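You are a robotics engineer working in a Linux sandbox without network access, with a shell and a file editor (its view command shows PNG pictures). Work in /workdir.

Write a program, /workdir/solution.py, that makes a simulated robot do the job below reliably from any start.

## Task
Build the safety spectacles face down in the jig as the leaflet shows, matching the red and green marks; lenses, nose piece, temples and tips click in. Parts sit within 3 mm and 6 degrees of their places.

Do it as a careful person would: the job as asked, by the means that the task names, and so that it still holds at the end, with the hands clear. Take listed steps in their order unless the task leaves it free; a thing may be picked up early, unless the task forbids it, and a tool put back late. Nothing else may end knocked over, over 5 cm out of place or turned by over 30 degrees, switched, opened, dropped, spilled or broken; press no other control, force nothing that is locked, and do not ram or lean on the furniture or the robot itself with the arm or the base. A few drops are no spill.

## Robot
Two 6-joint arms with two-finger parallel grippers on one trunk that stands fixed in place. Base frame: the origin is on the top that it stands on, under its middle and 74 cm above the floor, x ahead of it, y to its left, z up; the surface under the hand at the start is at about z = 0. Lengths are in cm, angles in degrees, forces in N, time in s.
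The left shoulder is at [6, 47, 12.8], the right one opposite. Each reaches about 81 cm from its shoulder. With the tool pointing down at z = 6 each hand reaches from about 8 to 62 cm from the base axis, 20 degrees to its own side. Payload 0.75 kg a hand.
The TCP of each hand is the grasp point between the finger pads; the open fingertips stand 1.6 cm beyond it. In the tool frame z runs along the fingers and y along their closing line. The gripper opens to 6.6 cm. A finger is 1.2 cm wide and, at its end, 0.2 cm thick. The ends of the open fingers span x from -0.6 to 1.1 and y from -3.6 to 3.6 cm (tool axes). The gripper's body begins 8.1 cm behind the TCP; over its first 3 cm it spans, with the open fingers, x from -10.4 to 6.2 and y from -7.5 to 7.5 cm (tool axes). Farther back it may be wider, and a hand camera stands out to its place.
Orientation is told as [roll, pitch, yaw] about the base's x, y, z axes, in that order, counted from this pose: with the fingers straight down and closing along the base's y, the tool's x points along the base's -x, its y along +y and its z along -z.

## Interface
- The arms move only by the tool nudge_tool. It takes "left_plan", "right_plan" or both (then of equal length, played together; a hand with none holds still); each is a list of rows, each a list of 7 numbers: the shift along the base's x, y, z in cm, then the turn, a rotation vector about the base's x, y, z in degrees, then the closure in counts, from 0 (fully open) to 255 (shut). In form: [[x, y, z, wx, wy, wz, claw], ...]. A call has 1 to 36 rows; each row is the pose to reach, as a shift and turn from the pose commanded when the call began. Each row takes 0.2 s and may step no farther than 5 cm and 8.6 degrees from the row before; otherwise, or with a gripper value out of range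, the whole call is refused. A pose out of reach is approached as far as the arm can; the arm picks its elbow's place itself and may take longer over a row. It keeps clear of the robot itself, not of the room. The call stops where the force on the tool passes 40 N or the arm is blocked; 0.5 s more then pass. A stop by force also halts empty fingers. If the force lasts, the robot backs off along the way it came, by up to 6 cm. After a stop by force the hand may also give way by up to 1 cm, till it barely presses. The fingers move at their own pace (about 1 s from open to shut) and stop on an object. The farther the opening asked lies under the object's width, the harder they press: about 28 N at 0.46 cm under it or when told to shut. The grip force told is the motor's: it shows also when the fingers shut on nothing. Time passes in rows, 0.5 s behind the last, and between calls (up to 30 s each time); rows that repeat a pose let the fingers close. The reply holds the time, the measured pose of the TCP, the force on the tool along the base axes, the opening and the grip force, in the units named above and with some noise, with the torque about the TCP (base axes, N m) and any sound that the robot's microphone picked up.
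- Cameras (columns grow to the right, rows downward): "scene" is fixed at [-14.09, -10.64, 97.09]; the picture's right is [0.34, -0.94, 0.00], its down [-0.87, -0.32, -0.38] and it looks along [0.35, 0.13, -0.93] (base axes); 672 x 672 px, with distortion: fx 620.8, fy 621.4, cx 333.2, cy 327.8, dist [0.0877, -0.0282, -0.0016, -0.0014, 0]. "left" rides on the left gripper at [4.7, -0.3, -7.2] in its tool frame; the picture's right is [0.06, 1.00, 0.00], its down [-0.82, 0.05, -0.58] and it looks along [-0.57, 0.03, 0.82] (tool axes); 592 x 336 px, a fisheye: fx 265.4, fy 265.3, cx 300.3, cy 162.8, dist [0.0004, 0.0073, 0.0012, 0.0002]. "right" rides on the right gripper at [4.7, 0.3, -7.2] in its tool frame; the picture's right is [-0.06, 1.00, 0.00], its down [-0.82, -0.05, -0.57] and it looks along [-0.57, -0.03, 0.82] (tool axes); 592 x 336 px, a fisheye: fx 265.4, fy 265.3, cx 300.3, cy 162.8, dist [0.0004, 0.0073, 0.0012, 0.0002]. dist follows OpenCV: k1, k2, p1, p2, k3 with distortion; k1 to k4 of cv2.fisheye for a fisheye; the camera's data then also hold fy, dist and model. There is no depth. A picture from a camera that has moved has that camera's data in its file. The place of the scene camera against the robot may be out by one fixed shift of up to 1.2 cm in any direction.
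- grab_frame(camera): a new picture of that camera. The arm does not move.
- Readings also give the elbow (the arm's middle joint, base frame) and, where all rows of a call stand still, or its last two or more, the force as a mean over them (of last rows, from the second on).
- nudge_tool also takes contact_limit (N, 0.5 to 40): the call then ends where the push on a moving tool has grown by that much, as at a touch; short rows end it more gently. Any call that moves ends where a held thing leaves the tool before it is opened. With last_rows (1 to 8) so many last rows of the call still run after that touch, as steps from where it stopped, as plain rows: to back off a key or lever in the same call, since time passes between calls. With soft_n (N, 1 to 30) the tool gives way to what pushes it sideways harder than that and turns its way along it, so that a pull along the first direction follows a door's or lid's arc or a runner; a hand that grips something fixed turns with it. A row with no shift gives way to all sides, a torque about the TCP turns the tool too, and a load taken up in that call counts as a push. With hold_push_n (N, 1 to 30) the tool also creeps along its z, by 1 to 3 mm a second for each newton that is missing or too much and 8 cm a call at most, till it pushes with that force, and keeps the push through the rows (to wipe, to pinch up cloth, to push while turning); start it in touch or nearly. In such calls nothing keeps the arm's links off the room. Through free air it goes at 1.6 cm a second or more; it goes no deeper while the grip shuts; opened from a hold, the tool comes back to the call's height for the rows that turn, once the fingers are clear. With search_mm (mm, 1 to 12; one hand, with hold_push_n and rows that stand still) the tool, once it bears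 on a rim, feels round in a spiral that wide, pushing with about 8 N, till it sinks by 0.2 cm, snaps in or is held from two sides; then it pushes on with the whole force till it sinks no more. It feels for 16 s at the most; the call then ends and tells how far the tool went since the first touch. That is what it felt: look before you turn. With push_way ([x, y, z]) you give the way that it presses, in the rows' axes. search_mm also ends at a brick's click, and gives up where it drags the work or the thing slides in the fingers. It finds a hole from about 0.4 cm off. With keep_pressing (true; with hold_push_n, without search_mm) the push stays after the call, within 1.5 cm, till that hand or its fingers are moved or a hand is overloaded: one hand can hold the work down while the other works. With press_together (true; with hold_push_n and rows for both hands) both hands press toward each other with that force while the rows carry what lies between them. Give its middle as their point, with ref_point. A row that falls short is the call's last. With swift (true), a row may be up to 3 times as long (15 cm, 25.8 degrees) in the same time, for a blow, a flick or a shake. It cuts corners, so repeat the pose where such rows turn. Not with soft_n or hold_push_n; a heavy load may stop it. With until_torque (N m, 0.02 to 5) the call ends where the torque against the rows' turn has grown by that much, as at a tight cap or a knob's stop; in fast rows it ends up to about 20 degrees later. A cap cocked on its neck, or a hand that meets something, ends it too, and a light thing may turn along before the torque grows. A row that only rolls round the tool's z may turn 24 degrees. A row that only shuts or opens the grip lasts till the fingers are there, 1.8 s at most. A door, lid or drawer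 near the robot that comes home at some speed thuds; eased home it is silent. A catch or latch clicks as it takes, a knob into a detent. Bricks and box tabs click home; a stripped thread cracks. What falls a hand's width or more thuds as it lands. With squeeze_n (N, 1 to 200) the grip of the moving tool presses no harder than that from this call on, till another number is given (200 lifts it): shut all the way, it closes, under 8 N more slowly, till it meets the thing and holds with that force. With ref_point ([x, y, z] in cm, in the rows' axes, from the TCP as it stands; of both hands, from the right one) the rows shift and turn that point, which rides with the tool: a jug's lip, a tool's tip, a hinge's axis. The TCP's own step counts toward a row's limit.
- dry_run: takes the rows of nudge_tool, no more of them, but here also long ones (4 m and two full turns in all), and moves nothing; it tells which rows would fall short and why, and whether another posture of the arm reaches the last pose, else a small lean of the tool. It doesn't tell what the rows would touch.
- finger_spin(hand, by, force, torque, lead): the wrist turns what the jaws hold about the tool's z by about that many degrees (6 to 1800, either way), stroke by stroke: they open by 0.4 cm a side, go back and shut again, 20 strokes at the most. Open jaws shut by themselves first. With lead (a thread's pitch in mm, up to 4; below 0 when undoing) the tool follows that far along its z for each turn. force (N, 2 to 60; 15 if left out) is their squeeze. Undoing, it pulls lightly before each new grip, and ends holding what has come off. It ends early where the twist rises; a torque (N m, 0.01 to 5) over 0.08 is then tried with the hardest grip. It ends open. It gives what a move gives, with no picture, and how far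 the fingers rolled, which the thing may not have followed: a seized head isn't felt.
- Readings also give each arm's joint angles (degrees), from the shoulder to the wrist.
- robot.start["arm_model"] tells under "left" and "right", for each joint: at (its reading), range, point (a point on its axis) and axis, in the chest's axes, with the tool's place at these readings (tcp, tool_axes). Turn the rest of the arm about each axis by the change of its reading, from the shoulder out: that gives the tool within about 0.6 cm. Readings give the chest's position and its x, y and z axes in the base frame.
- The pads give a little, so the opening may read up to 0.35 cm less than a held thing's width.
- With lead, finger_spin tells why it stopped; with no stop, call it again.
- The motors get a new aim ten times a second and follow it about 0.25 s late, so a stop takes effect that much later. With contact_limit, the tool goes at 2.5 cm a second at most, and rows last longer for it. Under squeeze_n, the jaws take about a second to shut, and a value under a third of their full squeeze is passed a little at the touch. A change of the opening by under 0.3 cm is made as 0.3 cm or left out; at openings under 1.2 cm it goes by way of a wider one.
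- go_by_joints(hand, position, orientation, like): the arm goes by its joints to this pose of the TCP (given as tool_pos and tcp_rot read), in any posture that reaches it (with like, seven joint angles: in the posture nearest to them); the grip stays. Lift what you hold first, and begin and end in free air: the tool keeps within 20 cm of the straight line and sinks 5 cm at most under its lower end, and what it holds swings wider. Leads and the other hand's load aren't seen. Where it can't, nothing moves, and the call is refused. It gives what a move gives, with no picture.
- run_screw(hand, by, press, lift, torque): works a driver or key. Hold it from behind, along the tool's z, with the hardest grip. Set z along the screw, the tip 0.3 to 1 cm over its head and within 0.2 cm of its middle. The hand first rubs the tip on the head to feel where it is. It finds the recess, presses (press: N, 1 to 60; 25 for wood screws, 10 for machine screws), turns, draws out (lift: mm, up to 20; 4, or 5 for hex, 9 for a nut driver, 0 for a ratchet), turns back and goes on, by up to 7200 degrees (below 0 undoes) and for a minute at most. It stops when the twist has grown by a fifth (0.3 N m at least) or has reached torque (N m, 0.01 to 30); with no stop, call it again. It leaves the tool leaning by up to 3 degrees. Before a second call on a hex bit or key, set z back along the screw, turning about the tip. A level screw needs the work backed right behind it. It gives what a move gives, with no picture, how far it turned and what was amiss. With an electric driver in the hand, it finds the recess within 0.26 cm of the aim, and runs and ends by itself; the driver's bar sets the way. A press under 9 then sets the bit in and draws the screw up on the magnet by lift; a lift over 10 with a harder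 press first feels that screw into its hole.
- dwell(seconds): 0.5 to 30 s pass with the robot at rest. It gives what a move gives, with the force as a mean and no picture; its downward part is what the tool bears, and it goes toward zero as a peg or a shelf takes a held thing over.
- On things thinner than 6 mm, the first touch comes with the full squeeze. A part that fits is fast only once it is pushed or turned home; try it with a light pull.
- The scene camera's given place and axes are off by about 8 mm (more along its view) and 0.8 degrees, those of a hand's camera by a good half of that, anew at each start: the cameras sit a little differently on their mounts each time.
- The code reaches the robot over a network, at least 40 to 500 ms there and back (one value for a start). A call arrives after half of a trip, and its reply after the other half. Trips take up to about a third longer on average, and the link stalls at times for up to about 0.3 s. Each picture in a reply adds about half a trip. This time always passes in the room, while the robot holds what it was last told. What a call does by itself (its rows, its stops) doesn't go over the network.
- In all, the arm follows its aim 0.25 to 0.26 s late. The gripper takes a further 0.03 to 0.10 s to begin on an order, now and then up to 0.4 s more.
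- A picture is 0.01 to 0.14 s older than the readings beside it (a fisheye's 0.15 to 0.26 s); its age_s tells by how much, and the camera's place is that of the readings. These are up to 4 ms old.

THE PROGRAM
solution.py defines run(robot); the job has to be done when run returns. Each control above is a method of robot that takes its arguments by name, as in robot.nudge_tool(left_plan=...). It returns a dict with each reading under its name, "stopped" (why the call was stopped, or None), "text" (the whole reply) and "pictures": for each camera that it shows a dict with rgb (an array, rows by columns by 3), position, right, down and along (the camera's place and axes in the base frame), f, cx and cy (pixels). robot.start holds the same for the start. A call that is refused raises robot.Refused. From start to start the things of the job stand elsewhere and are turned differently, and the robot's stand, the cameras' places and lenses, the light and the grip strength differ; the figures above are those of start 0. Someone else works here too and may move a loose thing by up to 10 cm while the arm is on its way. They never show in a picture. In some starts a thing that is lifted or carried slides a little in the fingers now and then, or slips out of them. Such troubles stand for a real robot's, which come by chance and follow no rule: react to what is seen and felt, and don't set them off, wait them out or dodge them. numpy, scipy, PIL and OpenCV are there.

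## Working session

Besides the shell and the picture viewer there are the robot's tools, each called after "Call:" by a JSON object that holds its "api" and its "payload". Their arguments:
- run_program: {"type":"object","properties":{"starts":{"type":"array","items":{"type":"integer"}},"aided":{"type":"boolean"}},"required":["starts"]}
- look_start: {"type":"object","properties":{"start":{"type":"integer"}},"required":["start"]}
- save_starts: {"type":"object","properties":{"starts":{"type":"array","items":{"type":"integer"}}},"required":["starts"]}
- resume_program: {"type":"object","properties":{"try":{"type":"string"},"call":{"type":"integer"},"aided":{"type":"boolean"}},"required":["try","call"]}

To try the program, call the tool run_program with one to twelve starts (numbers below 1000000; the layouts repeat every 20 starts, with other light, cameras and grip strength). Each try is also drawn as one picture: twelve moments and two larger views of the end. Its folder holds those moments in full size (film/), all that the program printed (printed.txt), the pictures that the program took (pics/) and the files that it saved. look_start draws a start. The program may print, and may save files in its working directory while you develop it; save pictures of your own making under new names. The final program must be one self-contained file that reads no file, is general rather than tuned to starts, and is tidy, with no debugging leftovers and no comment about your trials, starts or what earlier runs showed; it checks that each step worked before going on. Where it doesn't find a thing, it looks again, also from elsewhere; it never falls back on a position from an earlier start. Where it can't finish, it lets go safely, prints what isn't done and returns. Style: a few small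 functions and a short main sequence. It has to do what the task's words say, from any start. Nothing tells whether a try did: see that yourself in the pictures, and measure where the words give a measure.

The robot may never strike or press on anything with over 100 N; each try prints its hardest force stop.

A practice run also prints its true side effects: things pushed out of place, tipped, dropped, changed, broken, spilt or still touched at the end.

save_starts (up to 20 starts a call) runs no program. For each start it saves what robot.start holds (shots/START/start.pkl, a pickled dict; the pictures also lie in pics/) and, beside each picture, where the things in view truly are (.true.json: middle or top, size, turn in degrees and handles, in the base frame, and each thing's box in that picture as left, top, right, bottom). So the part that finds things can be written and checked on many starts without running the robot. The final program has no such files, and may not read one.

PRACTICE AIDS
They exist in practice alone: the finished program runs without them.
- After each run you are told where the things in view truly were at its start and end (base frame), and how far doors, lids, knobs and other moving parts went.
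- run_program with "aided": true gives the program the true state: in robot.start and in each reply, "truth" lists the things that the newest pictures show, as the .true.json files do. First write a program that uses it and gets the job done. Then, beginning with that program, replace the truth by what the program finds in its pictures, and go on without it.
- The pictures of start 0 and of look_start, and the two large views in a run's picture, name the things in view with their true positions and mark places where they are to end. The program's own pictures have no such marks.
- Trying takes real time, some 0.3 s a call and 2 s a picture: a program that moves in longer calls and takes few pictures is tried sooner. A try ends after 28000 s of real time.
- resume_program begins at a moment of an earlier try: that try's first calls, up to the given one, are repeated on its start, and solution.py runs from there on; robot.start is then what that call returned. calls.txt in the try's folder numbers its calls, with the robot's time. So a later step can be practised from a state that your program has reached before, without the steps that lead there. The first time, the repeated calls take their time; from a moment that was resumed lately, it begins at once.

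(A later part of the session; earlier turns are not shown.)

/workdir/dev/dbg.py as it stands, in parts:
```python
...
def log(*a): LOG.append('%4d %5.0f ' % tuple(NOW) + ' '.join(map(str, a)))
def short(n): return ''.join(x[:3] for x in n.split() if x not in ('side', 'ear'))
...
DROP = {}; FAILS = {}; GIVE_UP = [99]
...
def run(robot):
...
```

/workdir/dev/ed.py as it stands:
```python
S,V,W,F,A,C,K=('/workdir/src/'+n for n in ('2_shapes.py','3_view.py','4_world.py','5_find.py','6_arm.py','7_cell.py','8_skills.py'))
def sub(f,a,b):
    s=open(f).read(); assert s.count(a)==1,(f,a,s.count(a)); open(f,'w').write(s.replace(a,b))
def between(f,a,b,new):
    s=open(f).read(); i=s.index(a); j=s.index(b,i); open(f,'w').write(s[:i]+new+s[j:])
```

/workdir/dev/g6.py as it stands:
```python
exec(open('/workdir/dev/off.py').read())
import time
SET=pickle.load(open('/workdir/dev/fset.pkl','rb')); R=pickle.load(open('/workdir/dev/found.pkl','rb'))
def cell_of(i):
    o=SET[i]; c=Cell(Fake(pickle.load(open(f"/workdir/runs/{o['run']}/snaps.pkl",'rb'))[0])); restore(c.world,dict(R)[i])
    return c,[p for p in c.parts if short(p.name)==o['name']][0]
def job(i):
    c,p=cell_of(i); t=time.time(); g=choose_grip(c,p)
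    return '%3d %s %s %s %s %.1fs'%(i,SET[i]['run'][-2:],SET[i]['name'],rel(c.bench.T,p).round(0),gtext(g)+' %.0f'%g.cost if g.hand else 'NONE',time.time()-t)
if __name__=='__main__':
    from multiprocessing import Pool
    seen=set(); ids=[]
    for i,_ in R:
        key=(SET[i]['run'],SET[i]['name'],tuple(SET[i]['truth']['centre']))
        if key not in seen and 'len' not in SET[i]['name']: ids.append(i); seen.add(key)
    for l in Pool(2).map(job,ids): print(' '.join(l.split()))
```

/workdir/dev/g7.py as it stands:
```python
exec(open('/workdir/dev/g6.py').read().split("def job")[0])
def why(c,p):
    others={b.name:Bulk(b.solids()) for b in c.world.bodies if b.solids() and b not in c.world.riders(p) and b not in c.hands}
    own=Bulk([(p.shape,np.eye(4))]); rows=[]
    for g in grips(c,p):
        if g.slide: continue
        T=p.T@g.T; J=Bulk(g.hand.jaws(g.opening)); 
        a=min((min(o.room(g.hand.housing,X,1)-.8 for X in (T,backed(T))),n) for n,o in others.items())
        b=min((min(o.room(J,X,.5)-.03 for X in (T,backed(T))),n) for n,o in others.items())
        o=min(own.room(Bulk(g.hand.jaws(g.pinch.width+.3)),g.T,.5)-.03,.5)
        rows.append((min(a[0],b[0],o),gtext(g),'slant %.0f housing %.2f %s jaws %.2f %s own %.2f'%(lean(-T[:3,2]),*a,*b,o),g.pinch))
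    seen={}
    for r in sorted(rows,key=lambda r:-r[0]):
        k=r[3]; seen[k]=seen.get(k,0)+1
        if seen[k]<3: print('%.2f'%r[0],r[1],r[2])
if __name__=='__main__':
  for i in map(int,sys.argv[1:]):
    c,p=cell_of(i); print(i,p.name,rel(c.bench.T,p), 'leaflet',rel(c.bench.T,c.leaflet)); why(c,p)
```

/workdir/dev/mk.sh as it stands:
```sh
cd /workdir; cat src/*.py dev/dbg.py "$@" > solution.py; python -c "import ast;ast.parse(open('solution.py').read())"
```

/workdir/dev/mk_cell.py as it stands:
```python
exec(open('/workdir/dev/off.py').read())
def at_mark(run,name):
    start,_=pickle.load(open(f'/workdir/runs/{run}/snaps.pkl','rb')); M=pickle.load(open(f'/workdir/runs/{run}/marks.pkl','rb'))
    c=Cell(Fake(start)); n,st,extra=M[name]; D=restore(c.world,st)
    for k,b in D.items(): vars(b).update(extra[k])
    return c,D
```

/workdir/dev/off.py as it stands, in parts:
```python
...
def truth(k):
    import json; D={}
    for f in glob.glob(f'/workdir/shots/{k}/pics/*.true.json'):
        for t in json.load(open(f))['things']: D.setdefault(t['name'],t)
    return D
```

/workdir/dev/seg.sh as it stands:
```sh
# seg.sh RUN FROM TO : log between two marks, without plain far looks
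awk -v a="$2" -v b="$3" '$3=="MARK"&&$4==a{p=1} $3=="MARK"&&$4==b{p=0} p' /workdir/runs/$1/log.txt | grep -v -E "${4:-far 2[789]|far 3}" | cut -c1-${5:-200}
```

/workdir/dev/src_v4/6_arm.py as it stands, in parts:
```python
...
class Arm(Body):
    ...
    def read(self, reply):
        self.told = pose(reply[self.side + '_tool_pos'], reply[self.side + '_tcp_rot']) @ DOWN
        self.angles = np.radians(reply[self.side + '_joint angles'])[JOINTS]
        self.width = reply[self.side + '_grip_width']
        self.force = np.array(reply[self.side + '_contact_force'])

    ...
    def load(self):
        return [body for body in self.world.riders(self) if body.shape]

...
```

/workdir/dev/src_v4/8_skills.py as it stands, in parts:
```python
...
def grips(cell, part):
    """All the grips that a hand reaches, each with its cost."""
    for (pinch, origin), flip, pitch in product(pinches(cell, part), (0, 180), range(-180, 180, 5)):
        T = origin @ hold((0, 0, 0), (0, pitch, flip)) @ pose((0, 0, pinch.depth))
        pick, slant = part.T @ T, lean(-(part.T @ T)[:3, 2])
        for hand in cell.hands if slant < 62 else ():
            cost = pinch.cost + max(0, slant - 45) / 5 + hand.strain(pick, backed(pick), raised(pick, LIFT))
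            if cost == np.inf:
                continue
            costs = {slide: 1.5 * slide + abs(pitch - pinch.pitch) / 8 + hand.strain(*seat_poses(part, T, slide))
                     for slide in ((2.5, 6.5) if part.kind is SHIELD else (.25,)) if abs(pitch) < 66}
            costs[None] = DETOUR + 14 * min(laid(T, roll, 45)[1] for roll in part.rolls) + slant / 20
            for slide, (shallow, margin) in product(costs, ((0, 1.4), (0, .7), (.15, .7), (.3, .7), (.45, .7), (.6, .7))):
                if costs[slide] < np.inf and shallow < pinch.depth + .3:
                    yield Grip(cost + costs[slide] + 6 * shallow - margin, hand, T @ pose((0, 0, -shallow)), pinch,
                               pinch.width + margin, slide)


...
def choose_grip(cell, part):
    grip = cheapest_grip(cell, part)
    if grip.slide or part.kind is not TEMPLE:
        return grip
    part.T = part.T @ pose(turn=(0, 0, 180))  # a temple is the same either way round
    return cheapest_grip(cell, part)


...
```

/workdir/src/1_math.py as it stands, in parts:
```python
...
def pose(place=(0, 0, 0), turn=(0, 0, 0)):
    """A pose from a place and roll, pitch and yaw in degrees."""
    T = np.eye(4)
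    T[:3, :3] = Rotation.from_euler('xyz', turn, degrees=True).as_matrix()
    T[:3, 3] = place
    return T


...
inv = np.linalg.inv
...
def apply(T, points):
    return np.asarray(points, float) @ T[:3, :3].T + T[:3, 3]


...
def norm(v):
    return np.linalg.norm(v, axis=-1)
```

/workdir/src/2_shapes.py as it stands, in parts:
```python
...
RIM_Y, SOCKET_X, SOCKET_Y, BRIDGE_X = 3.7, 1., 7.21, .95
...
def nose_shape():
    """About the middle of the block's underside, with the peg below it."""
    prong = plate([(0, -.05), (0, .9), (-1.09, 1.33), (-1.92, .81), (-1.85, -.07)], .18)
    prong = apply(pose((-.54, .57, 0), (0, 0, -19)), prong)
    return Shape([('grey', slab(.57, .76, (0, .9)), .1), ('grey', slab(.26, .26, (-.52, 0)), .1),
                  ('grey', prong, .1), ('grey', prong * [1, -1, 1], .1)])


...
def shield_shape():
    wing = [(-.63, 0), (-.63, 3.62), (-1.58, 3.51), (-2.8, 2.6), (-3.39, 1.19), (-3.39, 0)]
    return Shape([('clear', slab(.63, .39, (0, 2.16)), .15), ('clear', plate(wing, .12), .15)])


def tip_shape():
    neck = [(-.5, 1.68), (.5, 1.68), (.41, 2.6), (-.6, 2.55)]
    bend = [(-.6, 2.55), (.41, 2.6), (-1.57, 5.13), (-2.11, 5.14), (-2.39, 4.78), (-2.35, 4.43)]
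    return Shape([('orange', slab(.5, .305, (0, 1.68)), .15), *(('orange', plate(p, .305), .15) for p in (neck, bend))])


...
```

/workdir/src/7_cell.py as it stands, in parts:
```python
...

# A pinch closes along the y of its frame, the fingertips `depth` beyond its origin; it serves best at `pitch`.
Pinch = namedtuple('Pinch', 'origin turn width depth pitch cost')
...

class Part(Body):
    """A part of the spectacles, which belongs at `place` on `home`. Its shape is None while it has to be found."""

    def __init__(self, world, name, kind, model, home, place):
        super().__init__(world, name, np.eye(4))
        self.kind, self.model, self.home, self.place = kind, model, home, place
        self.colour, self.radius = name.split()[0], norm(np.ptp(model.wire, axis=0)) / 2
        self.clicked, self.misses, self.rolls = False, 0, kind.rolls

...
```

```bash
cd /workdir; grep -h -E " END (red|gre)shi True" runs/03[01]_*/log.txt runs/029_*/log.txt | cut -c1-140; sh dev/seg.sh 031_start39 redshi0 redtip0 | cut -c1-230
```

```text
 719  1010 END greshi True [ 0.02  0.01  0.01 -0.11 -1.95 -0.03] (err [-0.06 -0.   -0.02] tilt 3 yaw -91.0 z 5.9) frame [ 0.03 -0.05  0.05 -
 770  1177 END greshi True [ 0.03 -0.01 -0.03  0.51 -1.28 -0.4 ] (err [ 0.02 -0.04 -0.06] tilt 2 yaw -84.0 z 5.9) frame [ 0.05 -0.07  0.05 -
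 850  1295 END redshi True [ 0.01 -0.01  0.05 -1.4   0.2   0.86] (err [-0.01 -0.09  0.07] tilt 2 yaw -90.0 z 5.9) frame [-0.01 -0.04  0.06 -
 528   836 END greshi True [ 0.02  0.01 -0.03 -0.26 -0.86 -0.64] (err [-0.02  0.06 -0.04] tilt 0 yaw -93.0 z 5.9) frame [-0.01 -0.03  0.05  
 623   960 END redshi True [ 0.04  0.   -0.    0.49 -1.65 -0.09] (err [-0.03 -0.02 -0.02] tilt 2 yaw -90.0 z 5.9) frame [-0.01 -0.03  0.06  
 703   998 END greshi True [ 0.04 -0.03 -0.03 -1.56 -1.38 -2.55] (err [-0.06  0.08 -0.03] tilt 0 yaw -90.0 z 5.9) frame [ 0.01 -0.02  0.07 -
 788  1113 END redshi True [ 0.01 -0.02 -0.   -0.1  -1.82  0.68] (err [-0.07  0.02 -0.02] tilt 3 yaw -88.0 z 5.9) frame [ 0.02 -0.05  0.06 -
1513  2095 END greshi True [ 0.05  0.01  0.02 -0.03 -0.01  0.39] (err [ 0.03 -0.1   0.03] tilt 1 yaw -92.0 z 5.9) frame [-0.02 -0.03  0.08  
1587  2216 END redshi True [ 0.03  0.    0.03  0.53 -2.55  0.51] (err [-0.06 -0.02 -0.02] tilt 3 yaw -90.0 z 5.9) frame [ 0.04 -0.06  0.08  
 616  1027 END greshi True [ 0.08 -0.01 -0.   -0.29 -2.15  0.4 ] (err [-0.01  0.   -0.03] tilt 3 yaw -90.0 z 5.9) frame [-0.02 -0.04  0.08  
 700  1151 END redshi True [ 0.02 -0.01  0.01  0.21 -1.23  0.17] (err [-0.03 -0.04  0.  ] tilt 2 yaw -90.0 z 5.9) frame [-0.   -0.09  0.07  
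 643  1222 END greshi True [ 0.06 -0.02 -0.01 -0.62 -1.28 -0.19] (err [ 0.01 -0.12 -0.03] tilt 2 yaw -93.0 z 5.9) frame [-0.01 -0.06  0.04  
 773  1364 END redshi True [ 0.   -0.08 -0.1   0.98 -1.46  0.29] (err [-0.05 -0.22 -0.13] tilt 2 yaw -91.0 z 5.9) frame [-0.01 -0.04  0.04  
 589  1125 END greshi True [-0.03  0.02 -0.03 -0.24 -0.24 -0.42] (err [-0.06 -0.03 -0.01] tilt 2 yaw -91.0 z 5.9) frame [-0.01  0.06  0.04  
 814  1451 END greshi True [ 0.01 -0.06  0.05 -3.05  0.33  0.94] (err [-0.    0.02  0.08] tilt 1 yaw -89.0 z 5.9) frame [-0.02 -0.04  0.06  
 893  1586 END redshi True [ 0.01 -0.08 -0.06  0.87  0.19  0.77] (err [-0.02 -0.13 -0.03] tilt 2 yaw -87.0 z 5.9) frame [-0.06 -0.09  0.06  
1017  1657 END redshi True [ 0.04  0.03 -0.02  0.76 -1.52 -0.17] (err [-0.04 -0.   -0.03] tilt 2 yaw -89.0 z 5.9) frame [-0.01 -0.04  0.06  
 968  2135 END redshi True [ 0.07 -0.11  0.1   4.26 -2.56 -0.54] (err [-0.04 -0.32  0.05] tilt 2 yaw -90.0 z 5.9) frame [ 0.03 -0.03  0.06 -
 627  1462 END greshi True [ 0.03 -0.01 -0.08  1.81 -0.93 -0.4 ] (err [-0.02  0.01 -0.08] tilt 2 yaw -92.0 z 5.9) frame [ 0.01 -0.01  0.04  
 738  1640 END redshi True [ 0.06  0.08 -0.09  4.39 -1.56 -1.31] (err [-0.03 -0.02 -0.11] tilt 2 yaw -91.0 z 5.9) frame [ 0.01 -0.02  0.04  
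 583  1165 END greshi True [ 0.01 -0.03 -0.07  0.58 -0.42  0.1 ] (err [-0.02  0.05 -0.07] tilt 2 yaw -86.0 z 5.9) frame [-0.01 -0.01  0.05  
 725  1597 END greshi True [ 0.01 -0.01  0.02 -1.04 -0.25 -0.14] (err [-0.01  0.04  0.03] tilt 2 yaw -90.0 z 5.9) frame [-0.    0.    0.05  
 648  1438 END greshi True [ 0.   -0.01  0.03 -0.13 -1.09 -0.07] (err [-0.06 -0.02  0.02] tilt 1 yaw -89.0 z 5.9) frame [-0.04 -0.07  0.04 -
 672  1193 END greshi True [ 0.05  0.01 -0.03 -0.41 -1.16 -0.2 ] (err [-0.02  0.11 -0.04] tilt 2 yaw -90.0 z 5.9) frame [ 0.01 -0.02  0.05 -
 655  1207 END redshi True [ 0.01  0.01  0.   -0.08 -0.6   0.02] (err [-0.03 -0.03  0.01] tilt 1 yaw -88.0 z 5.9) frame [-0.01  0.05  0.05  
 618  1188 END greshi True [ 0.01  0.02 -0.01 -0.15 -1.37 -0.21] (err [-0.06 -0.09 -0.02] tilt 2 yaw -91.0 z 5.9) frame [-0.01 -0.08  0.04 -
1529  1870 END greshi True [ 0.02 -0.02  0.02  0.5  -2.07  1.1 ] (err [-0.04 -0.02 -0.02] tilt 2 yaw -90.0 z 5.9) frame [-0.   -0.06  0.07 -
1615  1996 END redshi True [ 0.01  0.01  0.04  0.84 -0.67 -1.19] (err [-0.02 -0.09  0.04] tilt 2 yaw -93.0 z 5.9) frame [-0.07 -0.08  0.06 -
 571  1082 MARK redshi0
 580  1119    look 108 r 1.5s ben:0.86 fra:0.91 redshi:0.57  |redshi moved [-0.16 -0.03 -0.2   0.06  0.22  0.05]
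 582  1122    look 109 r 1.4s ben:0.84 fra:0.89 grelen:0.59 greshi:0.58 redshi:0.68  |redshi moved [-0.   -0.04  0.   -0.03  0.03 -0.01]
 583  1124    go True 1 [-0.08 -0.01  0.02  0.28  0.08 -0.32] [ 2. -1.  2.]
 588  1129    look 110 r 1.4s ben:0.95 fra:0.49 redtem:0.99 redshi:0.85  |redshi moved [ 0.01  0.05  0.06 -0.91 -0.77  1.47] |fra moved [-0.02  0.04  0.07 -0.03 -0.1   0.05] |redtem moved [-0.03  0.04
 588  1129   take redshi [ -3.84 -24.72   0.75  -1.04  -1.37   1.4 ] (err [-0.24 -0.03 -0.02] tilt 0 yaw -90.0 z 6.7) inhand [ 0.07  0.01  0.13  0.71 -0.74  1.54] grip right direct w4.02 open 5.4 [ -1
 596  1159   face l True far 18 az 160 el 24
 597  1159    look 111 r 0.1s ben:0.98 redtem:0.96 redshi:0.99  |redshi moved [-0.01 -0.03 -0.03 -0.44  0.34 -0.63] |fra moved [ 0.19 -0.13  0.02 -0.01  0.05  0.02] |redtem moved [ 0.18 -0.13  0.02 -0
 598  1159    look 112 l 0.3s ben:1.00 fra:0.91 redtem:0.97 redshi:0.93  |redshi moved [-0.1  -0.05 -0.1   0.34 -0.15  0.1 ] |fra moved [-0.06 -0.1  -0.08 -0.16 -0.09  0.18] |redtem moved [-0.08 -0.09
 602  1163     sink 3 off [ 0.03 -0.01 -0.2 ] F [2. 2. 2.] lead [-0.09  0.02 -1.51]
 603  1164     sink 0 off [ 0.14 -0.06 -0.19] F [4. 5. 1.] lead [-0.34  0.02 -0.23]
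 604  1164    look 113 r 0.1s ben:1.00 redtem:1.00 redshi:0.91  |redshi moved [ 0.    0.    0.01 -0.19 -0.02  0.05] |fra moved [-0.02 -0.01 -0.03  0.03  0.02 -0.05] |redtem moved [-0.02 -0.01 -0.03  0
 605  1164    look 114 l 0.3s ben:1.00 fra:0.94 redtem:0.95 redshi:0.86  |redshi moved [-0.05  0.01 -0.01  0.54 -0.13 -0.05] |fra moved [-0.03  0.01 -0.    0.   -0.08 -0.02] |redtem moved [-0.03  0.01
 627  1184     sink 22 off [ 0.05 -0.07 -0.04] F [2. 4. 1.] lead [-0.33  0.1  -0.91]
 627  1184   hover redshi [ 0.05 -0.07 10.66  0.58 -0.61  0.12] (err [-0.03 -0.    0.06] tilt 2 yaw -90.0 z 16.5)
 635  1191     sink 8 off [-0.06  0.02 -0.03] F [1. 3. 2.] lead [-0.02 -0.01 -0.55]
 646  1200     sink 11 off [0.04 0.11 2.69] F [-0. -2.  8.] lead [ 0.14 -0.14 -1.69]
 646  1200   thread r w3.95 redshi [-0.    0.11  5.19  2.3  -1.52  0.64] (err [0.   0.11 0.07] tilt 3 yaw -90.0 z 11.0)
 648  1201    look 115 r 0.9s ben:0.94 fra:0.80 redtem:0.86 redshi:0.55  |redshi moved [-0.   -0.02 -0.   -0.17  0.06 -0.05] |fra moved [-0.14 -0.01  0.17 -0.46 -0.25  0.25] |redtem moved [-0.18 -0.  
 649  1201    look 116 l 0.9s ben:0.97 fra:0.74 redtem:1.00 redshi:1.00  |redshi moved [-0.04 -0.05  0.01  0.45  0.02 -0.09] |fra moved [-0.07 -0.06  0.02 -0.05  0.05 -0.16] |redtem moved [-0.04 -0.18
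 654  1207    look 117 r 0.3s ben:0.99 redtem:0.98 redshi:0.97  |fra moved [ 0.01  0.03 -0.06  0.34  0.06 -0.07] |redtem moved [-0.01  0.04 -0.07  0.65  0.69 -1.1 ] |redshi moved [ 0.01  0.03 -0.07  0
 655  1207    look 118 l 0.8s ben:1.00 fra:0.89 redtem:0.99  |fra moved [-0.04 -0.02 -0.    0.   -0.01 -0.11] |redtem moved [-0.1  -0.01 -0.04 -2.08 -0.13  0.84] |redshi moved [-0.11  0.02 -0.04 -2.1 
 655  1207   leave redshi [ 0.01  0.01  0.   -0.08 -0.6   0.02] (err [-0.03 -0.03  0.01] tilt 1 yaw -88.0 z 5.9)
 655  1207 END redshi True [ 0.01  0.01  0.   -0.08 -0.6   0.02] (err [-0.03 -0.03  0.01] tilt 1 yaw -88.0 z 5.9) frame [-0.01  0.05  0.05  0.    0.04  0.11] (err [-0.38 -0.13 -0.1 ] tilt 0 yaw -90.0 
```

```bash
cd /workdir; cat > dev/y1.py <<'E'
import pickle,glob,sys,numpy as np
for d in sorted(glob.glob('/workdir/runs/0[23][0-9]_*')):
    if int(d.split('/')[-1][:3])<int(sys.argv[1]): continue
    try: H=pickle.load(open(d+'/truth.pkl','rb'))
    except Exception: continue
    seq={}
    for n,T in H:
        fr=[t for t in T if t['name']=='frame front']
        if not fr: continue
        for t in T:
            if 'shield' in t['name'] and abs(t['centre'][2]-5.9)<.15 and abs(abs(t['centre'][1]-fr[0]['centre'][1])-7.2)<.8:
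                k='R' if t['centre'][1]>fr[0]['centre'][1] else 'G'; s=seq.setdefault(k,[])
                v=(int(t['yaw']),t['tilt'])
                if not s or s[-1][1][0]!=v[0]: s.append((n,v))
    if seq: print(d.split('/')[-1],' | '.join(k+' '+' '.join('%d:%d/%d'%(n,*v) for n,v in s) for k,s in seq.items())[:260])
E
python dev/y1.py 24
```

```text
029_start11 G 1524:-90/2 1595:-89/3 1602:-88/2 1604:-87/3 1850:-88/3 | R 1610:-93/2 1674:-92/2 1778:-91/2 1858:-92/3
030_start0 G 714:-91/3
030_start1 G 765:-84/2 823:-85/2 834:-86/2 837:-87/1 | R 845:-90/2
030_start10 G 523:-93/0 592:-94/0 600:-93/1 613:-92/1 618:-93/1 656:-92/2 858:-91/2 914:-92/2 916:-91/2 1003:-92/2 | R 618:-90/2 841:-89/2 897:-88/3 912:-89/3 1003:-88/3
030_start13 G 698:-90/0 844:-89/1 870:-90/2 878:-89/2 | R 783:-88/3 862:-87/3 863:-88/3 865:-87/3 867:-88/3 878:-87/3
030_start19 G 1508:-92/1 1647:-91/2 1656:-92/2 1657:-91/2 | R 1582:-90/3 1708:-89/2 1763:-88/2
030_start9 G 611:-90/3 756:-89/1 | R 695:-90/2 755:-89/2
031_start21 G 638:-93/2 703:-92/2 704:-93/2 710:-92/3 765:-91/3 923:-90/3 | R 768:-91/2 870:-92/2 923:-93/3
031_start22 G 584:-91/2 786:-90/2 873:-89/2
031_start23 G 809:-89/1 879:-88/1 880:-89/1 882:-88/2 883:-89/2 885:-88/2 | R 888:-87/2 1013:-88/2 1031:-87/2 1035:-88/2 1188:-89/2
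031_start24 R 1012:-89/2
031_start25 R 963:-90/2 1214:-89/3 1332:-96/2 1488:-95/2
031_start26 G 622:-92/2 733:-91/2 945:-92/2 | R 733:-91/2 810:-90/3 818:-91/2 923:-90/3 942:-91/2
031_start27 G 578:-86/2 771:-88/2 1070:-89/3
031_start28 G 720:-90/2
031_start32 G 643:-89/1 702:-90/1
031_start35 G 667:-90/2
031_start39 R 650:-88/1 683:-82/1
031_start40 G 613:-91/2 688:-90/3 690:-91/4
```

```bash
cd /workdir; export OMP_NUM_THREADS=1 OPENBLAS_NUM_THREADS=1; python - <<'E'
exec(open('/workdir/dev/ed.py').read())
between(C,"# A pinch closes along","class Part(Body)",'''# A pinch closes along the y of its frame, the fingertips `depth` beyond its origin. It serves best at `pitch`; with none, it
# only serves to lay the part down elsewhere.
Pinch = namedtuple('Pinch', 'origin turn width depth cost pitch', defaults=[None])
# A part's outline usually has about that `area`; on a table it rests at one of its `rolls`. At `mouth` over its seat it first
# meets what takes it. If it has `play`, it drops into place from that far aside and from under `low`; if not, it is held
# till it clicks.
Kind = namedtuple('Kind', 'material area rolls mouth play low pinches')
ALONG_X, ALONG_Y, ALONG_Z = (0, 0, 90), (0, 0, 0), (90, 0, 0)
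FRAME = Kind('blue', 18, (0,), .6, .25, .85, (
    Pinch((BRIDGE_X, 0, .3), ALONG_X, 1.26, .1, 0, -12), *(Pinch((0, 3.3 * s, .3), ALONG_X, 4.8, .1, 4, -12) for s in (1, -1))))
LENS = Kind('amber', 15, (0,), .25, .2, 1.1, (Pinch((0, 0, .3), ALONG_X, 3.89, .05, 0, -15),))
NOSE = Kind('grey', 4, (0,), .52, 0, 0, (
    Pinch((.15, 0, .5), ALONG_Y, 1.52, .2, 0, -10), Pinch((.1, 0, .19), ALONG_Z, 1.42, .35, 2),
    *(Pinch((.2, .22 * s, .22), (45 * s, 0, 0), 1.72, .3, 2) for s in (1, -1)),
    *(Pinch((-.91, .85 * s, .4), ALONG_X, 2.97, .35, 6) for s in (1, -1))))
TEMPLE = Kind('blue', 5, (90, -90), .82, 0, 0, (
    Pinch((0, 0, 3.6), ALONG_Y, .39, .6, 0, -35), Pinch((0, 0, 3.4), ALONG_X, .88, .35, 1, -40),
    Pinch((0, 0, 4.8), ALONG_X, .88, .35, 3, -40), Pinch((0, 0, 7.5), ALONG_X, .72, .35, 9, -40)))
SHIELD = Kind('clear', 8, (90, -90), 10.45, .4, 7.5, (
    Pinch((-1.38, 0, .85), ALONG_X, 4.02, .35, 0, -40), Pinch((0, 0, 1.2), ALONG_Y, .78, .4, 4, -35),
    Pinch((-1.25, 0, 1.8), ALONG_Z, 3.6, .35, 4)))
TIP = Kind('orange', 4, (90, -90), 1.66, 0, 0, (
    Pinch((0, 0, 1.2), ALONG_X, 1.01, .35, 0, -50), Pinch((0, 0, 1.2), ALONG_Y, .61, .5, 4, -50),
    Pinch((-1.2, 0, 3.7), (-40, 0, 90), .85, .35, 4)))


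''')
sub(K,"for slide in ((2.5, 6.5) if part.kind is SHIELD else (.25,)) if abs(pitch) < 66}","for slide in ((2.5, 6.5) if part.kind is SHIELD else (.25,)) if pinch.pitch and abs(pitch) < 66}")
E
python - <<'E'
exec(open('/workdir/dev/off.py').read())
# check the pinches against the models
for k,m in ((NOSE,nose_shape()),(SHIELD,shield_shape()),(TIP,tip_shape())):
    P=np.vstack([m.wire,m.points])
    for p in k.pinches:
        q=apply(inv(pose(p.origin,p.turn)),P); q=q[norm(q[:,[0,2]])<.6]
        print(k.material,p.origin,p.width,q[:,1].min().round(2),q[:,1].max().round(2))
E
python dev/g6.py 2>/dev/null | cut -c1-150
```

```text
grey (0.15, 0, 0.5) 1.52 -0.76 0.76
grey (0.1, 0, 0.19) 1.42 -0.71 0.71
grey (0.2, 0.22, 0.22) 1.72 -0.86 0.86
grey (0.2, -0.22, 0.22) 1.72 -0.86 0.86
grey (-0.91, 0.85, 0.4) 2.97 -1.48 1.5
grey (-0.91, -0.85, 0.4) 2.97 -1.48 1.5
clear (-1.38, 0, 0.85) 4.02 -2.01 2.01
63 21 nospie [ -7. -8. 1. 3. 3. -169.] left direct w1.52 open 2.9 [ 0.2 -0. 0.3 -0. -10. -0. ] 1 0.3s
66 21 nospie [-7. 2. 1. 1. -9. -3.] left direct w1.52 open 2.9 [ 0.2 0. 0.3 0. -10. -0. ] 1 0.3s
67 21 redtip [ -0. 12. 1. 91. -1. 118.] left direct w1.01 open 1.7 [-0. -0.2 1.1 0. 55. 90. ] 16 0.2s
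68 21 redtip [-20. 1. 1. 89. -8. 139.] left direct w1.01 open 1.7 [ 0. -0. 1.2 0. -55. -90. ] 4 0.2s
71 22 nospie [ 12. -40. 1. 1. -14. 32.] right direct w1.52 open 2.9 [ 0.2 0. 0.3 0. -10. -0. ] 0 0.3s
79 22 redtip [ 4. 13. 0. -1. -51. -98.] left direct w0.61 open 2.0 [-0. -0. 0.7 -0. 5. -0. ] 13 0.2s
81 22 gretip [ 4. -6. 3. 72. -18. -114.] NONE 1.1s
84 22 gretip [-15. -7. 1. 95. 7. 172.] right STAGE w1.01 open 2.4 [ 0. -0.3 1.2 180. -85. 90. ] 34 0.3s
87 23 nospie [ 2. -36. 1. -42. 4. -178.] right direct w1.52 open 2.2 [ 0.2 0. 0.3 0. -10. -0. ] 2 0.3s
90 23 nospie [ 3. -36. 1. -87. 12. 177.] right STAGE w2.97 open 4.4 [ -0.9 -0.6 0.2 0. -45. 90. ] 42 0.4s
92 23 nospie [-20. -19. 1. -1. -15. 146.] right direct w1.52 open 2.9 [ 0.2 0. 0.3 0. -10. -0. ] 1 0.3s
93 23 greshi [ -0. -16. 2. 1. 1. 5.] right direct w0.78 open 2.2 [ 0.2 -0. 0.9 0. -30. -0. ] 9 0.4s
94 23 redtip [ -6. 13. 1. 93. 4. 102.] left STAGE w1.01 open 1.7 [ -0. -0.3 1.2 180. -85. 90. ] 35 0.3s
95 23 redtip [-13. 12. 0. 89. -5. -3.] left direct w1.01 open 1.7 [ -0. -0. 1.2 0. -55. -90. ] 4 0.2s
96 23 gretip [ 14. -12. 0. -93. 4. 96.] right STAGE w1.01 open 1.7 [ 0. 0.2 1.2 -0. 80. -90. ] 37 0.3s
102 24 nospie [ 4. -39. 1. 1. -13. 140.] right STAGE w1.52 open 2.9 [ 0.1 0. 0.3 0. -15. 180. ] 34 0.3s
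103 24 nospie [-11. -3. 1. -1. -13. -89.] left direct w1.52 open 2.9 [ 0.2 -0. 0.3 0. -10. -0. ] -0 0.3s
104 24 gretem [ 3. -8. 3. -106. -19. -75.] left STAGE w0.88 open 2.3 [ -0. 0.3 3.5 -180. -75. -90. ] 36 0.7s
116 24 redtip [ 10. -32. 0. 93. 7. -164.] NONE 0.7s
123 25 nospie [ -5. -11. 1. -0. -35. 48.] left direct w1.52 open 2.9 [ 0.1 0. 0.3 0. -20. 180. ] 3 0.3s
125 25 greshi [ -5. -19. 5. 180. -37. 176.] left STAGE w4.02 open 5.4 [ -1.4 -0.2 1.2 180. 30. -90. ] 41 0.2s
126 25 greshi [ 16. -35. 1. 90. -5. 61.] right STAGE w4.02 open 4.7 [ -1.4 -0.1 0.9 -90. -90. 0. ] 37 0.3s
154 25 redtip [ 10. 32. 1. 100. 15. 59.] left direct w1.01 open 1.7 [ -0. -0. 1.2 0. -65. -90. ] 5 0.2s
155 25 redtip [-10. 4. 0. 86. -10. 5.] left STAGE w1.01 open 1.7 [ -0. -0.2 1.2 -90. -90. 0. ] 36 0.2s
156 25 redtip [ -8. 8. 0. 88. -5. -75.] left direct w1.01 open 1.7 [ 0. -0. 1.2 0. -55. -90. ] 3 0.2s
157 25 gretip [ -0. 5. 5. -109. 2. 44.] right STAGE w1.01 open 1.7 [ 0. -0.1 1. 180. -35. -90. ] 44 0.9s
159 25 gretip [ 14. 37. 1. 96. 6. 158.] left STAGE w1.01 open 2.4 [ -0. -0.3 1.2 180. -85. 90. ] 34 0.4s
162 26 nospie [ -6. -13. 1. 89. 11. -64.] right STAGE w2.97 open 4.4 [ -0.9 0.6 0.2 0. -45. -90. ] 42 0.4s
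163 26 nospie [ -9. -11. 1. 36. 6. 1.] right direct w1.52 open 2.2 [ 0.2 0. 0.5 0. -25. 0. ] 5 0.3s
164 26 nospie [ 11. -8. 1. 1. -13. 38.] right direct w1.52 open 2.9 [ 0.2 0. 0.3 0. -10. 0. ] -0 0.3s
165 26 gretip [ 6. 0. 0. 11. -66. 164.] right direct w0.61 open 2.0 [-0.3 -0. 0.8 0. 35. -0. ] 16 0.2s
168 27 nospie [ 6. -6. 1. -37. 7. -86.] right STAGE w2.97 open 4.4 [ -0.9 -0.6 0.1 0. -40. 90. ] 41 0.7s
174 27 redshi [ -4. -14. 0. 1. -1. 3.] left direct w4.02 open 5.4 [ -1.4 -0.1 0.5 0. -15. -90. ] 7 0.3s
175 27 redshi [ -4. -14. 0. 30. -4. 6.] NONE 1.5s
179 27 gretip [ 10. -22. 1. -93. 4. -19.] right STAGE w1.01 open 2.4 [ 0. 0.3 1.2 -180. -85. -90. ] 34 0.1s
180 27 gretip [-13. -16. 1. -94. 5. -22.] right direct w1.01 open 1.7 [ 0. 0. 1.2 -0. -65. 90. ] 5 0.2s
183 28 nospie [ 6. -12. 1. 0. -14. -178.] right direct w1.52 open 2.9 [ 0.2 -0. 0.3 -0. -10. -0. ] 2 0.3s
184 28 redtem [ 7. -1. 0. 89. 1. 154.] left direct w0.88 open 1.6 [ 0. 0.1 3.5 0. -50. -90. ] 7 0.3s
195 28 greshi [-17. -17. 1. -45. 89. -45.] right direct w0.78 open 2.2 [ 0.3 -0. 1. -0. -55. 0. ] 11 0.2s
196 28 gretip [ -7. -15. 2. 174. 52. -178.] right STAGE w1.01 open 1.7 [ 0. 0.1 1. 180. -20. 90. ] 49 0.3s
199 28 gretip [ -17. 17. 1. 90. -3. -129.] left direct w1.01 open 1.7 [ -0. -0.2 1.1 0. -50. -90. ] 2 0.2s
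202 32 nospie [-12. 2. 1. 0. -15. -67.] left direct w1.52 open 2.9 [ 0.2 -0. 0.3 -0. -25. -0. ] 3 0.3s
203 32 redtem [ 5. -18. 2. 22. -2. 5.] right direct w0.88 open 2.3 [ 0. 0.1 4.5 -0. -25. 90. ] 6 0.4s
206 35 nospie [-14. 1. 1. 1. -14. -11.] left direct w1.52 open 2.9 [ 0.2 0. 0.3 0. -10. -0. ] 1 0.3s
207 35 redtem [ 7. -19. 2. -47. 89. -132.] right STAGE w0.39 open 1.1 [ 0.3 0. 3.6 -180. 90. 0. ] 48 0.5s
215 39 nospie [-16. -5. 1. 1. -15. 73.] right direct w1.52 open 2.9 [ 0.2 -0. 0.3 -0. -10. 0. ] -0 0.3s
216 39 gretem [ 0. -14. 0. 89. -11. -106.] left direct w0.88 open 1.6 [ -0. 0.2 5. 0. -50. -90. ] 11 0.3s
222 39 redtip [ -6. 10. 1. -94. -20. -72.] left STAGE w1.01 open 2.4 [ -0. 0.3 1.2 90. -90. 0. ] 35 0.1s
223 39 redtip [ -13. 10. 0. -88. -6. -159.] right direct w1.01 open 1.7 [ 0. 0. 1.2 0. -60. 90. ] 6 0.2s
224 39 redtip [ -13. 13. 0. -89. -6. -150.] right direct w1.01 open 1.7 [ 0. 0. 1.2 0. -65. 90. ] 7 0.2s
226 39 redtip [ -20. 11. 1. -90. -4. -144.] right direct w1.01 open 1.7 [ 0. 0.2 1.1 0. -50. 90. ] 3 0.2s
229 40 nospie [ 4. -40. 1. 5. -14. -178.] right direct w1.52 open 2.9 [ 0.1 -0. 0.3 0. -10. 180. ] 1 0.2s
230 40 redtem [ 4. -21. 2. -2. -85. 58.] right STAGE w0.39 open 1.8 [-0.6 0. 3.5 0. 85. 0. ] 45 0.1sTraceback (most recent call last):
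  File "<stdin>", line 7, in <module>
    return umr_minimum(a, axis, None, out, keepdims, initial, where)
ValueError: zero-size array to reduction operation minimum which has no identity
```

```bash
cd /workdir; export OMP_NUM_THREADS=1 OPENBLAS_NUM_THREADS=1; cat dev/ds.py | head -60; python - <<'E'
exec(open('/workdir/dev/off.py').read())
for k,m in ((SHIELD,shield_shape()),(TIP,tip_shape())):
    pts=m.wire.min(0)+np.ptp(m.wire,axis=0)*np.random.rand(400000,3)
    P=pts[np.any([(pts@pl[:,:3].T+pl[:,3]).max(1)<0 for pl in m.planes],0)]
    for p in k.pinches:
        q=apply(inv(pose(p.origin,p.turn)),P); q=q[norm(q[:,[0,2]])<.6]
        print(k.material,p.origin,p.width,q[:,1].min().round(2),q[:,1].max().round(2))
E
python dev/g7.py 175 81 2>/dev/null
```

```text
exec(open('/workdir/dev/mk_cell.py').read())
import time,collections
def tele(h,T):
    q=h.posture(T); step=T@inv(h.T)
    for r in h.world.riders(h): r.T=step@r.T
    h.angles=q
rng=np.random.default_rng(1)
names={'fra':'frame','redlen':'red lens','grelen':'green lens','nospie':'nose piece','redtem':'red temple','gretem':'green temple','redshi':'red side shield','greshi':'green side shield','redtip':'red side ear tip','gretip':'green side ear tip'}
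for m in sys.argv[1:]:
    out=[]
    for s in (9,10,13):
        for n in range(4):
            c,D=at_mark(f'030_start{s}',m+'0'); p=D[names[m]]; p.shape=p.model; a=p.T[:3,3]; b=p.seat()[:3,3]
            for h in c.hands:
                sd=np.sign(h.shoulder[1]); tele(h,hold((27, 44 * sd, 24), (0, 0, -20 * sd)))
            ob=c.world.obstacles(p,*c.hands); B=Bulk([(p.model,np.eye(4))])
            for _ in range(300):
                xy=(a+(b-a)*rng.uniform())[:2]+rng.normal(0,4,2); roll=rng.choice([r for r in p.kind.rolls if r or len(p.kind.rolls)==1])+(180*(rng.uniform()<.3) if p.kind in (LENS,NOSE) else 0)
                T=pose((*xy,0),(roll,-14*(p.kind is NOSE),rng.uniform(0,360))); T=raised(T,-apply(T,p.model.wire)[:,2].min()+.03); ok=False
                for z in (c.bench.T[2,3]+.05,c.bench.T[2,3]+1.5):
                    com=apply(raised(T,z),p.model.centres.mean(0))
                    if ob.room(B,raised(T,z+.02),.2)>0 and ob.distance(np.array([[*com[:2],z-.4]]),1)<-.05: ok=True; break
                if ok: break
            p.T=raised(T,z); res=''; t=time.time()
            for k in range(4):
                g=p.grip=choose_grip(c,p)
                if not g.hand: res+='X'; break
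                if g.slide: res+='D'; break
                h=g.hand; tele(h,p.T@g.T); p.base=h; h.width=g.pinch.width; tele(h,raised(h.T,3.5))
                try: goal=best_place(c,p)
                except Trouble: res+='N'; break
                pass; tele(h,goal); roll=min((0,180) if len(p.kind.rolls)==1 else (90,-90),key=lambda r:-pose(turn=(r,0,0))[2,:3]@p.T[2,:3]); up=pose(turn=(roll,0,0))[2,:3]; tl=lean(p.T[:3,:3]@up); res+='s%d'%tl; rest=p.T.copy(); rest[:3,:3]=Rotation.align_vectors([(0,0,1)],[p.T[:3,:3]@up])[0].as_matrix()@p.T[:3,:3]; rest=raised(rest,-apply(rest,p.model.wire)[:,2].min())
                p.base=c.bench; p.T=rest; sd=np.sign(h.shoulder[1]); tele(h,hold((27, 44 * sd, 24), (0, 0, -20 * sd)))
            out.append(res+("(%.0fs)"%(time.time()-t) if len(res)>1 else "")+(str((xy-c.bench.T[:2,3]).round().astype(int).tolist()) if 'X' in res else ''))
            print(m,s,out[-1],flush=True)
clear (-1.38, 0, 0.85) 4.02 -2.01 2.01
clear (0, 0, 1.2) 0.78 -0.39 0.39
clear (-1.25, 0, 1.8) 3.6 -1.8 1.81
orange (0, 0, 1.2) 1.01 -0.5 0.51
orange (0, 0, 1.2) 0.61 -0.3 0.3
orange (-1.2, 0, 3.7) 0.85 -0.61 0.37
175 red side shield [ -3.95 -13.8    0.29  29.62  -3.63   5.86] leaflet [12.69 -8.11 -0.09 -0.09 -0.69 14.46]
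-0.03 right STAGE w4.02 open 5.4 [-1.4 -0.1  0.5  0.  10.  90. ] slant 20 housing 0.20 bench jaws -0.03 bench own 0.11
-0.04 right STAGE w4.02 open 5.4 [-1.4 -0.   0.5  0.   5.  90. ] slant 25 housing 0.20 bench jaws -0.04 bench own 0.11
-0.24 right STAGE w0.78 open 1.5 [ 0.1  0.   1.4  0.  25.  -0. ] slant 35 housing 0.20 bench jaws -0.24 bench own 0.11
-0.26 right STAGE w0.78 open 1.5 [ 0.1  0.   1.4  0.  20.  -0. ] slant 33 housing 0.20 bench jaws -0.26 bench own 0.11
-1.12 left STAGE w3.60 open 4.3 [ -1.3   0.1   1.8 -90.    0.    0. ] slant 60 housing -1.12 bench jaws -0.91 bench own 0.09
-1.12 left STAGE w3.60 open 4.3 [  -1.3   -0.2    1.8   90.     0.  -180. ] slant 60 housing -1.12 bench jaws -0.74 bench own 0.10
81 green side ear tip [   4.48   -5.73    3.32   72.13  -17.5  -113.66] leaflet [11.64 -9.61  0.21  0.24 -0.81 11.31]
-0.20 right STAGE w1.01 open 1.7 [  0.    0.2   1.2   0.  -80.  -90. ] slant 19 housing -0.20 green temple jaws 0.47 bench own 0.11
-0.26 right STAGE w1.01 open 1.7 [  0.    0.2   1.3  -0.  -75.  -90. ] slant 18 housing -0.26 green temple jaws 0.44 bench own 0.11
-0.32 left STAGE w0.85 open 2.2 [ -1.1  -0.3   3.6 -72.9  47.7  22.6] slant 28 housing -0.32 red side ear tip jaws 0.07 bench own -0.05
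-0.32 left STAGE w0.85 open 1.5 [ -1.1  -0.3   3.6 -72.9  47.7  22.6] slant 28 housing -0.32 red side ear tip jaws -0.12 frame own -0.05
```

```bash
cd /workdir; export OMP_NUM_THREADS=1 OPENBLAS_NUM_THREADS=1; sed -i 's/Pinch((-1.2, 0, 3.7), (-40, 0, 90), .85, .35, 4)/Pinch((-1.11, 0, 3.78), (-40, 0, 90), .98, .35, 4)/' src/7_cell.py; cat dev/mk_cell.py; cat > dev/g8.py <<'E'
exec(open('/workdir/dev/mk_cell.py').read())
def job(run):
    M=pickle.load(open(f'/workdir/runs/{run}/marks.pkl','rb')); out=[]
    for m in M:
        if not m.endswith('0') or m[:-1] in('nospie',): continue
        c,D=at_mark(run,m); p=[p for p in c.parts if short(p.name)==m[:-1]][0]
        if not p.shape: continue
        g=choose_grip(c,p); out.append('%s:%s'%(m[:-1],'%s%s%.0f'%(g.hand.side[0],'' if g.slide else 'S',g.cost) if g.hand else 'NONE'))
    return run[-7:]+' '+' '.join(out)
from multiprocessing import Pool
for l in Pool(2).map(job,[d.split('/')[-1] for d in sorted(glob.glob('/workdir/runs/03[01]_*'))]): print(l)
E
python dev/g8.py
```

```text
exec(open('/workdir/dev/off.py').read())
def at_mark(run,name):
    start,_=pickle.load(open(f'/workdir/runs/{run}/snaps.pkl','rb')); M=pickle.load(open(f'/workdir/runs/{run}/marks.pkl','rb'))
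    c=Cell(Fake(start)); n,st,extra=M[name]; D=restore(c.world,st)
    for k,b in D.items(): vars(b).update(extra[k])
    return c,D
_start0 fra:l-0 redtem:l2 gretem:r1 greshi:r4 redshi:r4
_start1 fra:l0 redtem:l2 gretem:r1 greshi:r4 redshi:r5 redtip:r4
start10 fra:l0 redtem:l3 gretem:r1 greshi:r4 redshi:r4 redtip:r4 gretip:r4
start12 fra:l-0
start13 fra:l0 gretem:r1 redtem:r1 greshi:r4 redshi:r4 redtip:r4 gretip:r4
start15 fra:l0 redtem:l2 gretem:r1
start19 fra:l1 gretem:r1 redtem:r1 greshi:r4 redshi:r4 redtip:r4 gretip:r4
_start3 fra:l0
_start4 fra:l-0
_start6 fra:l0
_start7 fra:l0
_start9 fra:l1 gretem:r1 redtem:r1 greshi:r4 redshi:r4 redtip:r4 gretip:r4
start21 fra:l0 gretem:r1 redtem:r4 greshi:r4 redshi:r6 redtip:r4
start22 fra:l1 gretem:r1 redtem:r1 greshi:r4 redshi:r4 redtip:r4 gretip:r4
start23 fra:l0 gretem:r1 redtem:r2 greshi:r4 redshi:r4 redtip:r4 gretip:r4
start24 fra:l-0 gretem:r2 redtem:l1 redshi:l4 redtip:r4
start25 fra:l-0 gretem:r2 redtem:r2 greshi:r4 redshi:r4 redtip:r4 gretip:r4
start26 fra:l0 gretem:r1 redtem:r1 greshi:r5 redshi:r4 redtip:r3 gretip:r3
start27 fra:l0 gretem:r1 redtem:r3 greshi:r4 redshi:r5 redtip:r4 gretip:r4
start28 fra:l0 gretem:r1 redtem:r1 greshi:r4 gretip:r6
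start32 fra:l-0 gretem:r2 redtem:r2 greshi:r4 gretip:r7
start35 fra:l0 gretem:r1 redtem:r3 greshi:r4 gretip:r7
start39 fra:l0 gretem:r1 redtem:r1 redshi:r4 redtip:r4
start40 fra:l-0 gretem:r1 redtem:r2 greshi:r4 gretip:r6
```

```bash
cd /workdir; cat > dev/x4.py <<'E'

def plan_drops(start):
    r = np.random.default_rng(int(abs(start['left_tool_pos'][0] * 1e4 + start['right_tool_pos'][1] * 777)))
    if r.uniform() < .75: DROP[str(r.choice(['redlen', 'grelen']))] = r.uniform(.05, .99)
    GIVE_UP[0] = 6; log('PLAN', DROP)
E
sh dev/mk.sh dev/x4.py; mkdir -p dev/src_v5; cp src/*.py dev/src_v5
```

```text
(no output)
```

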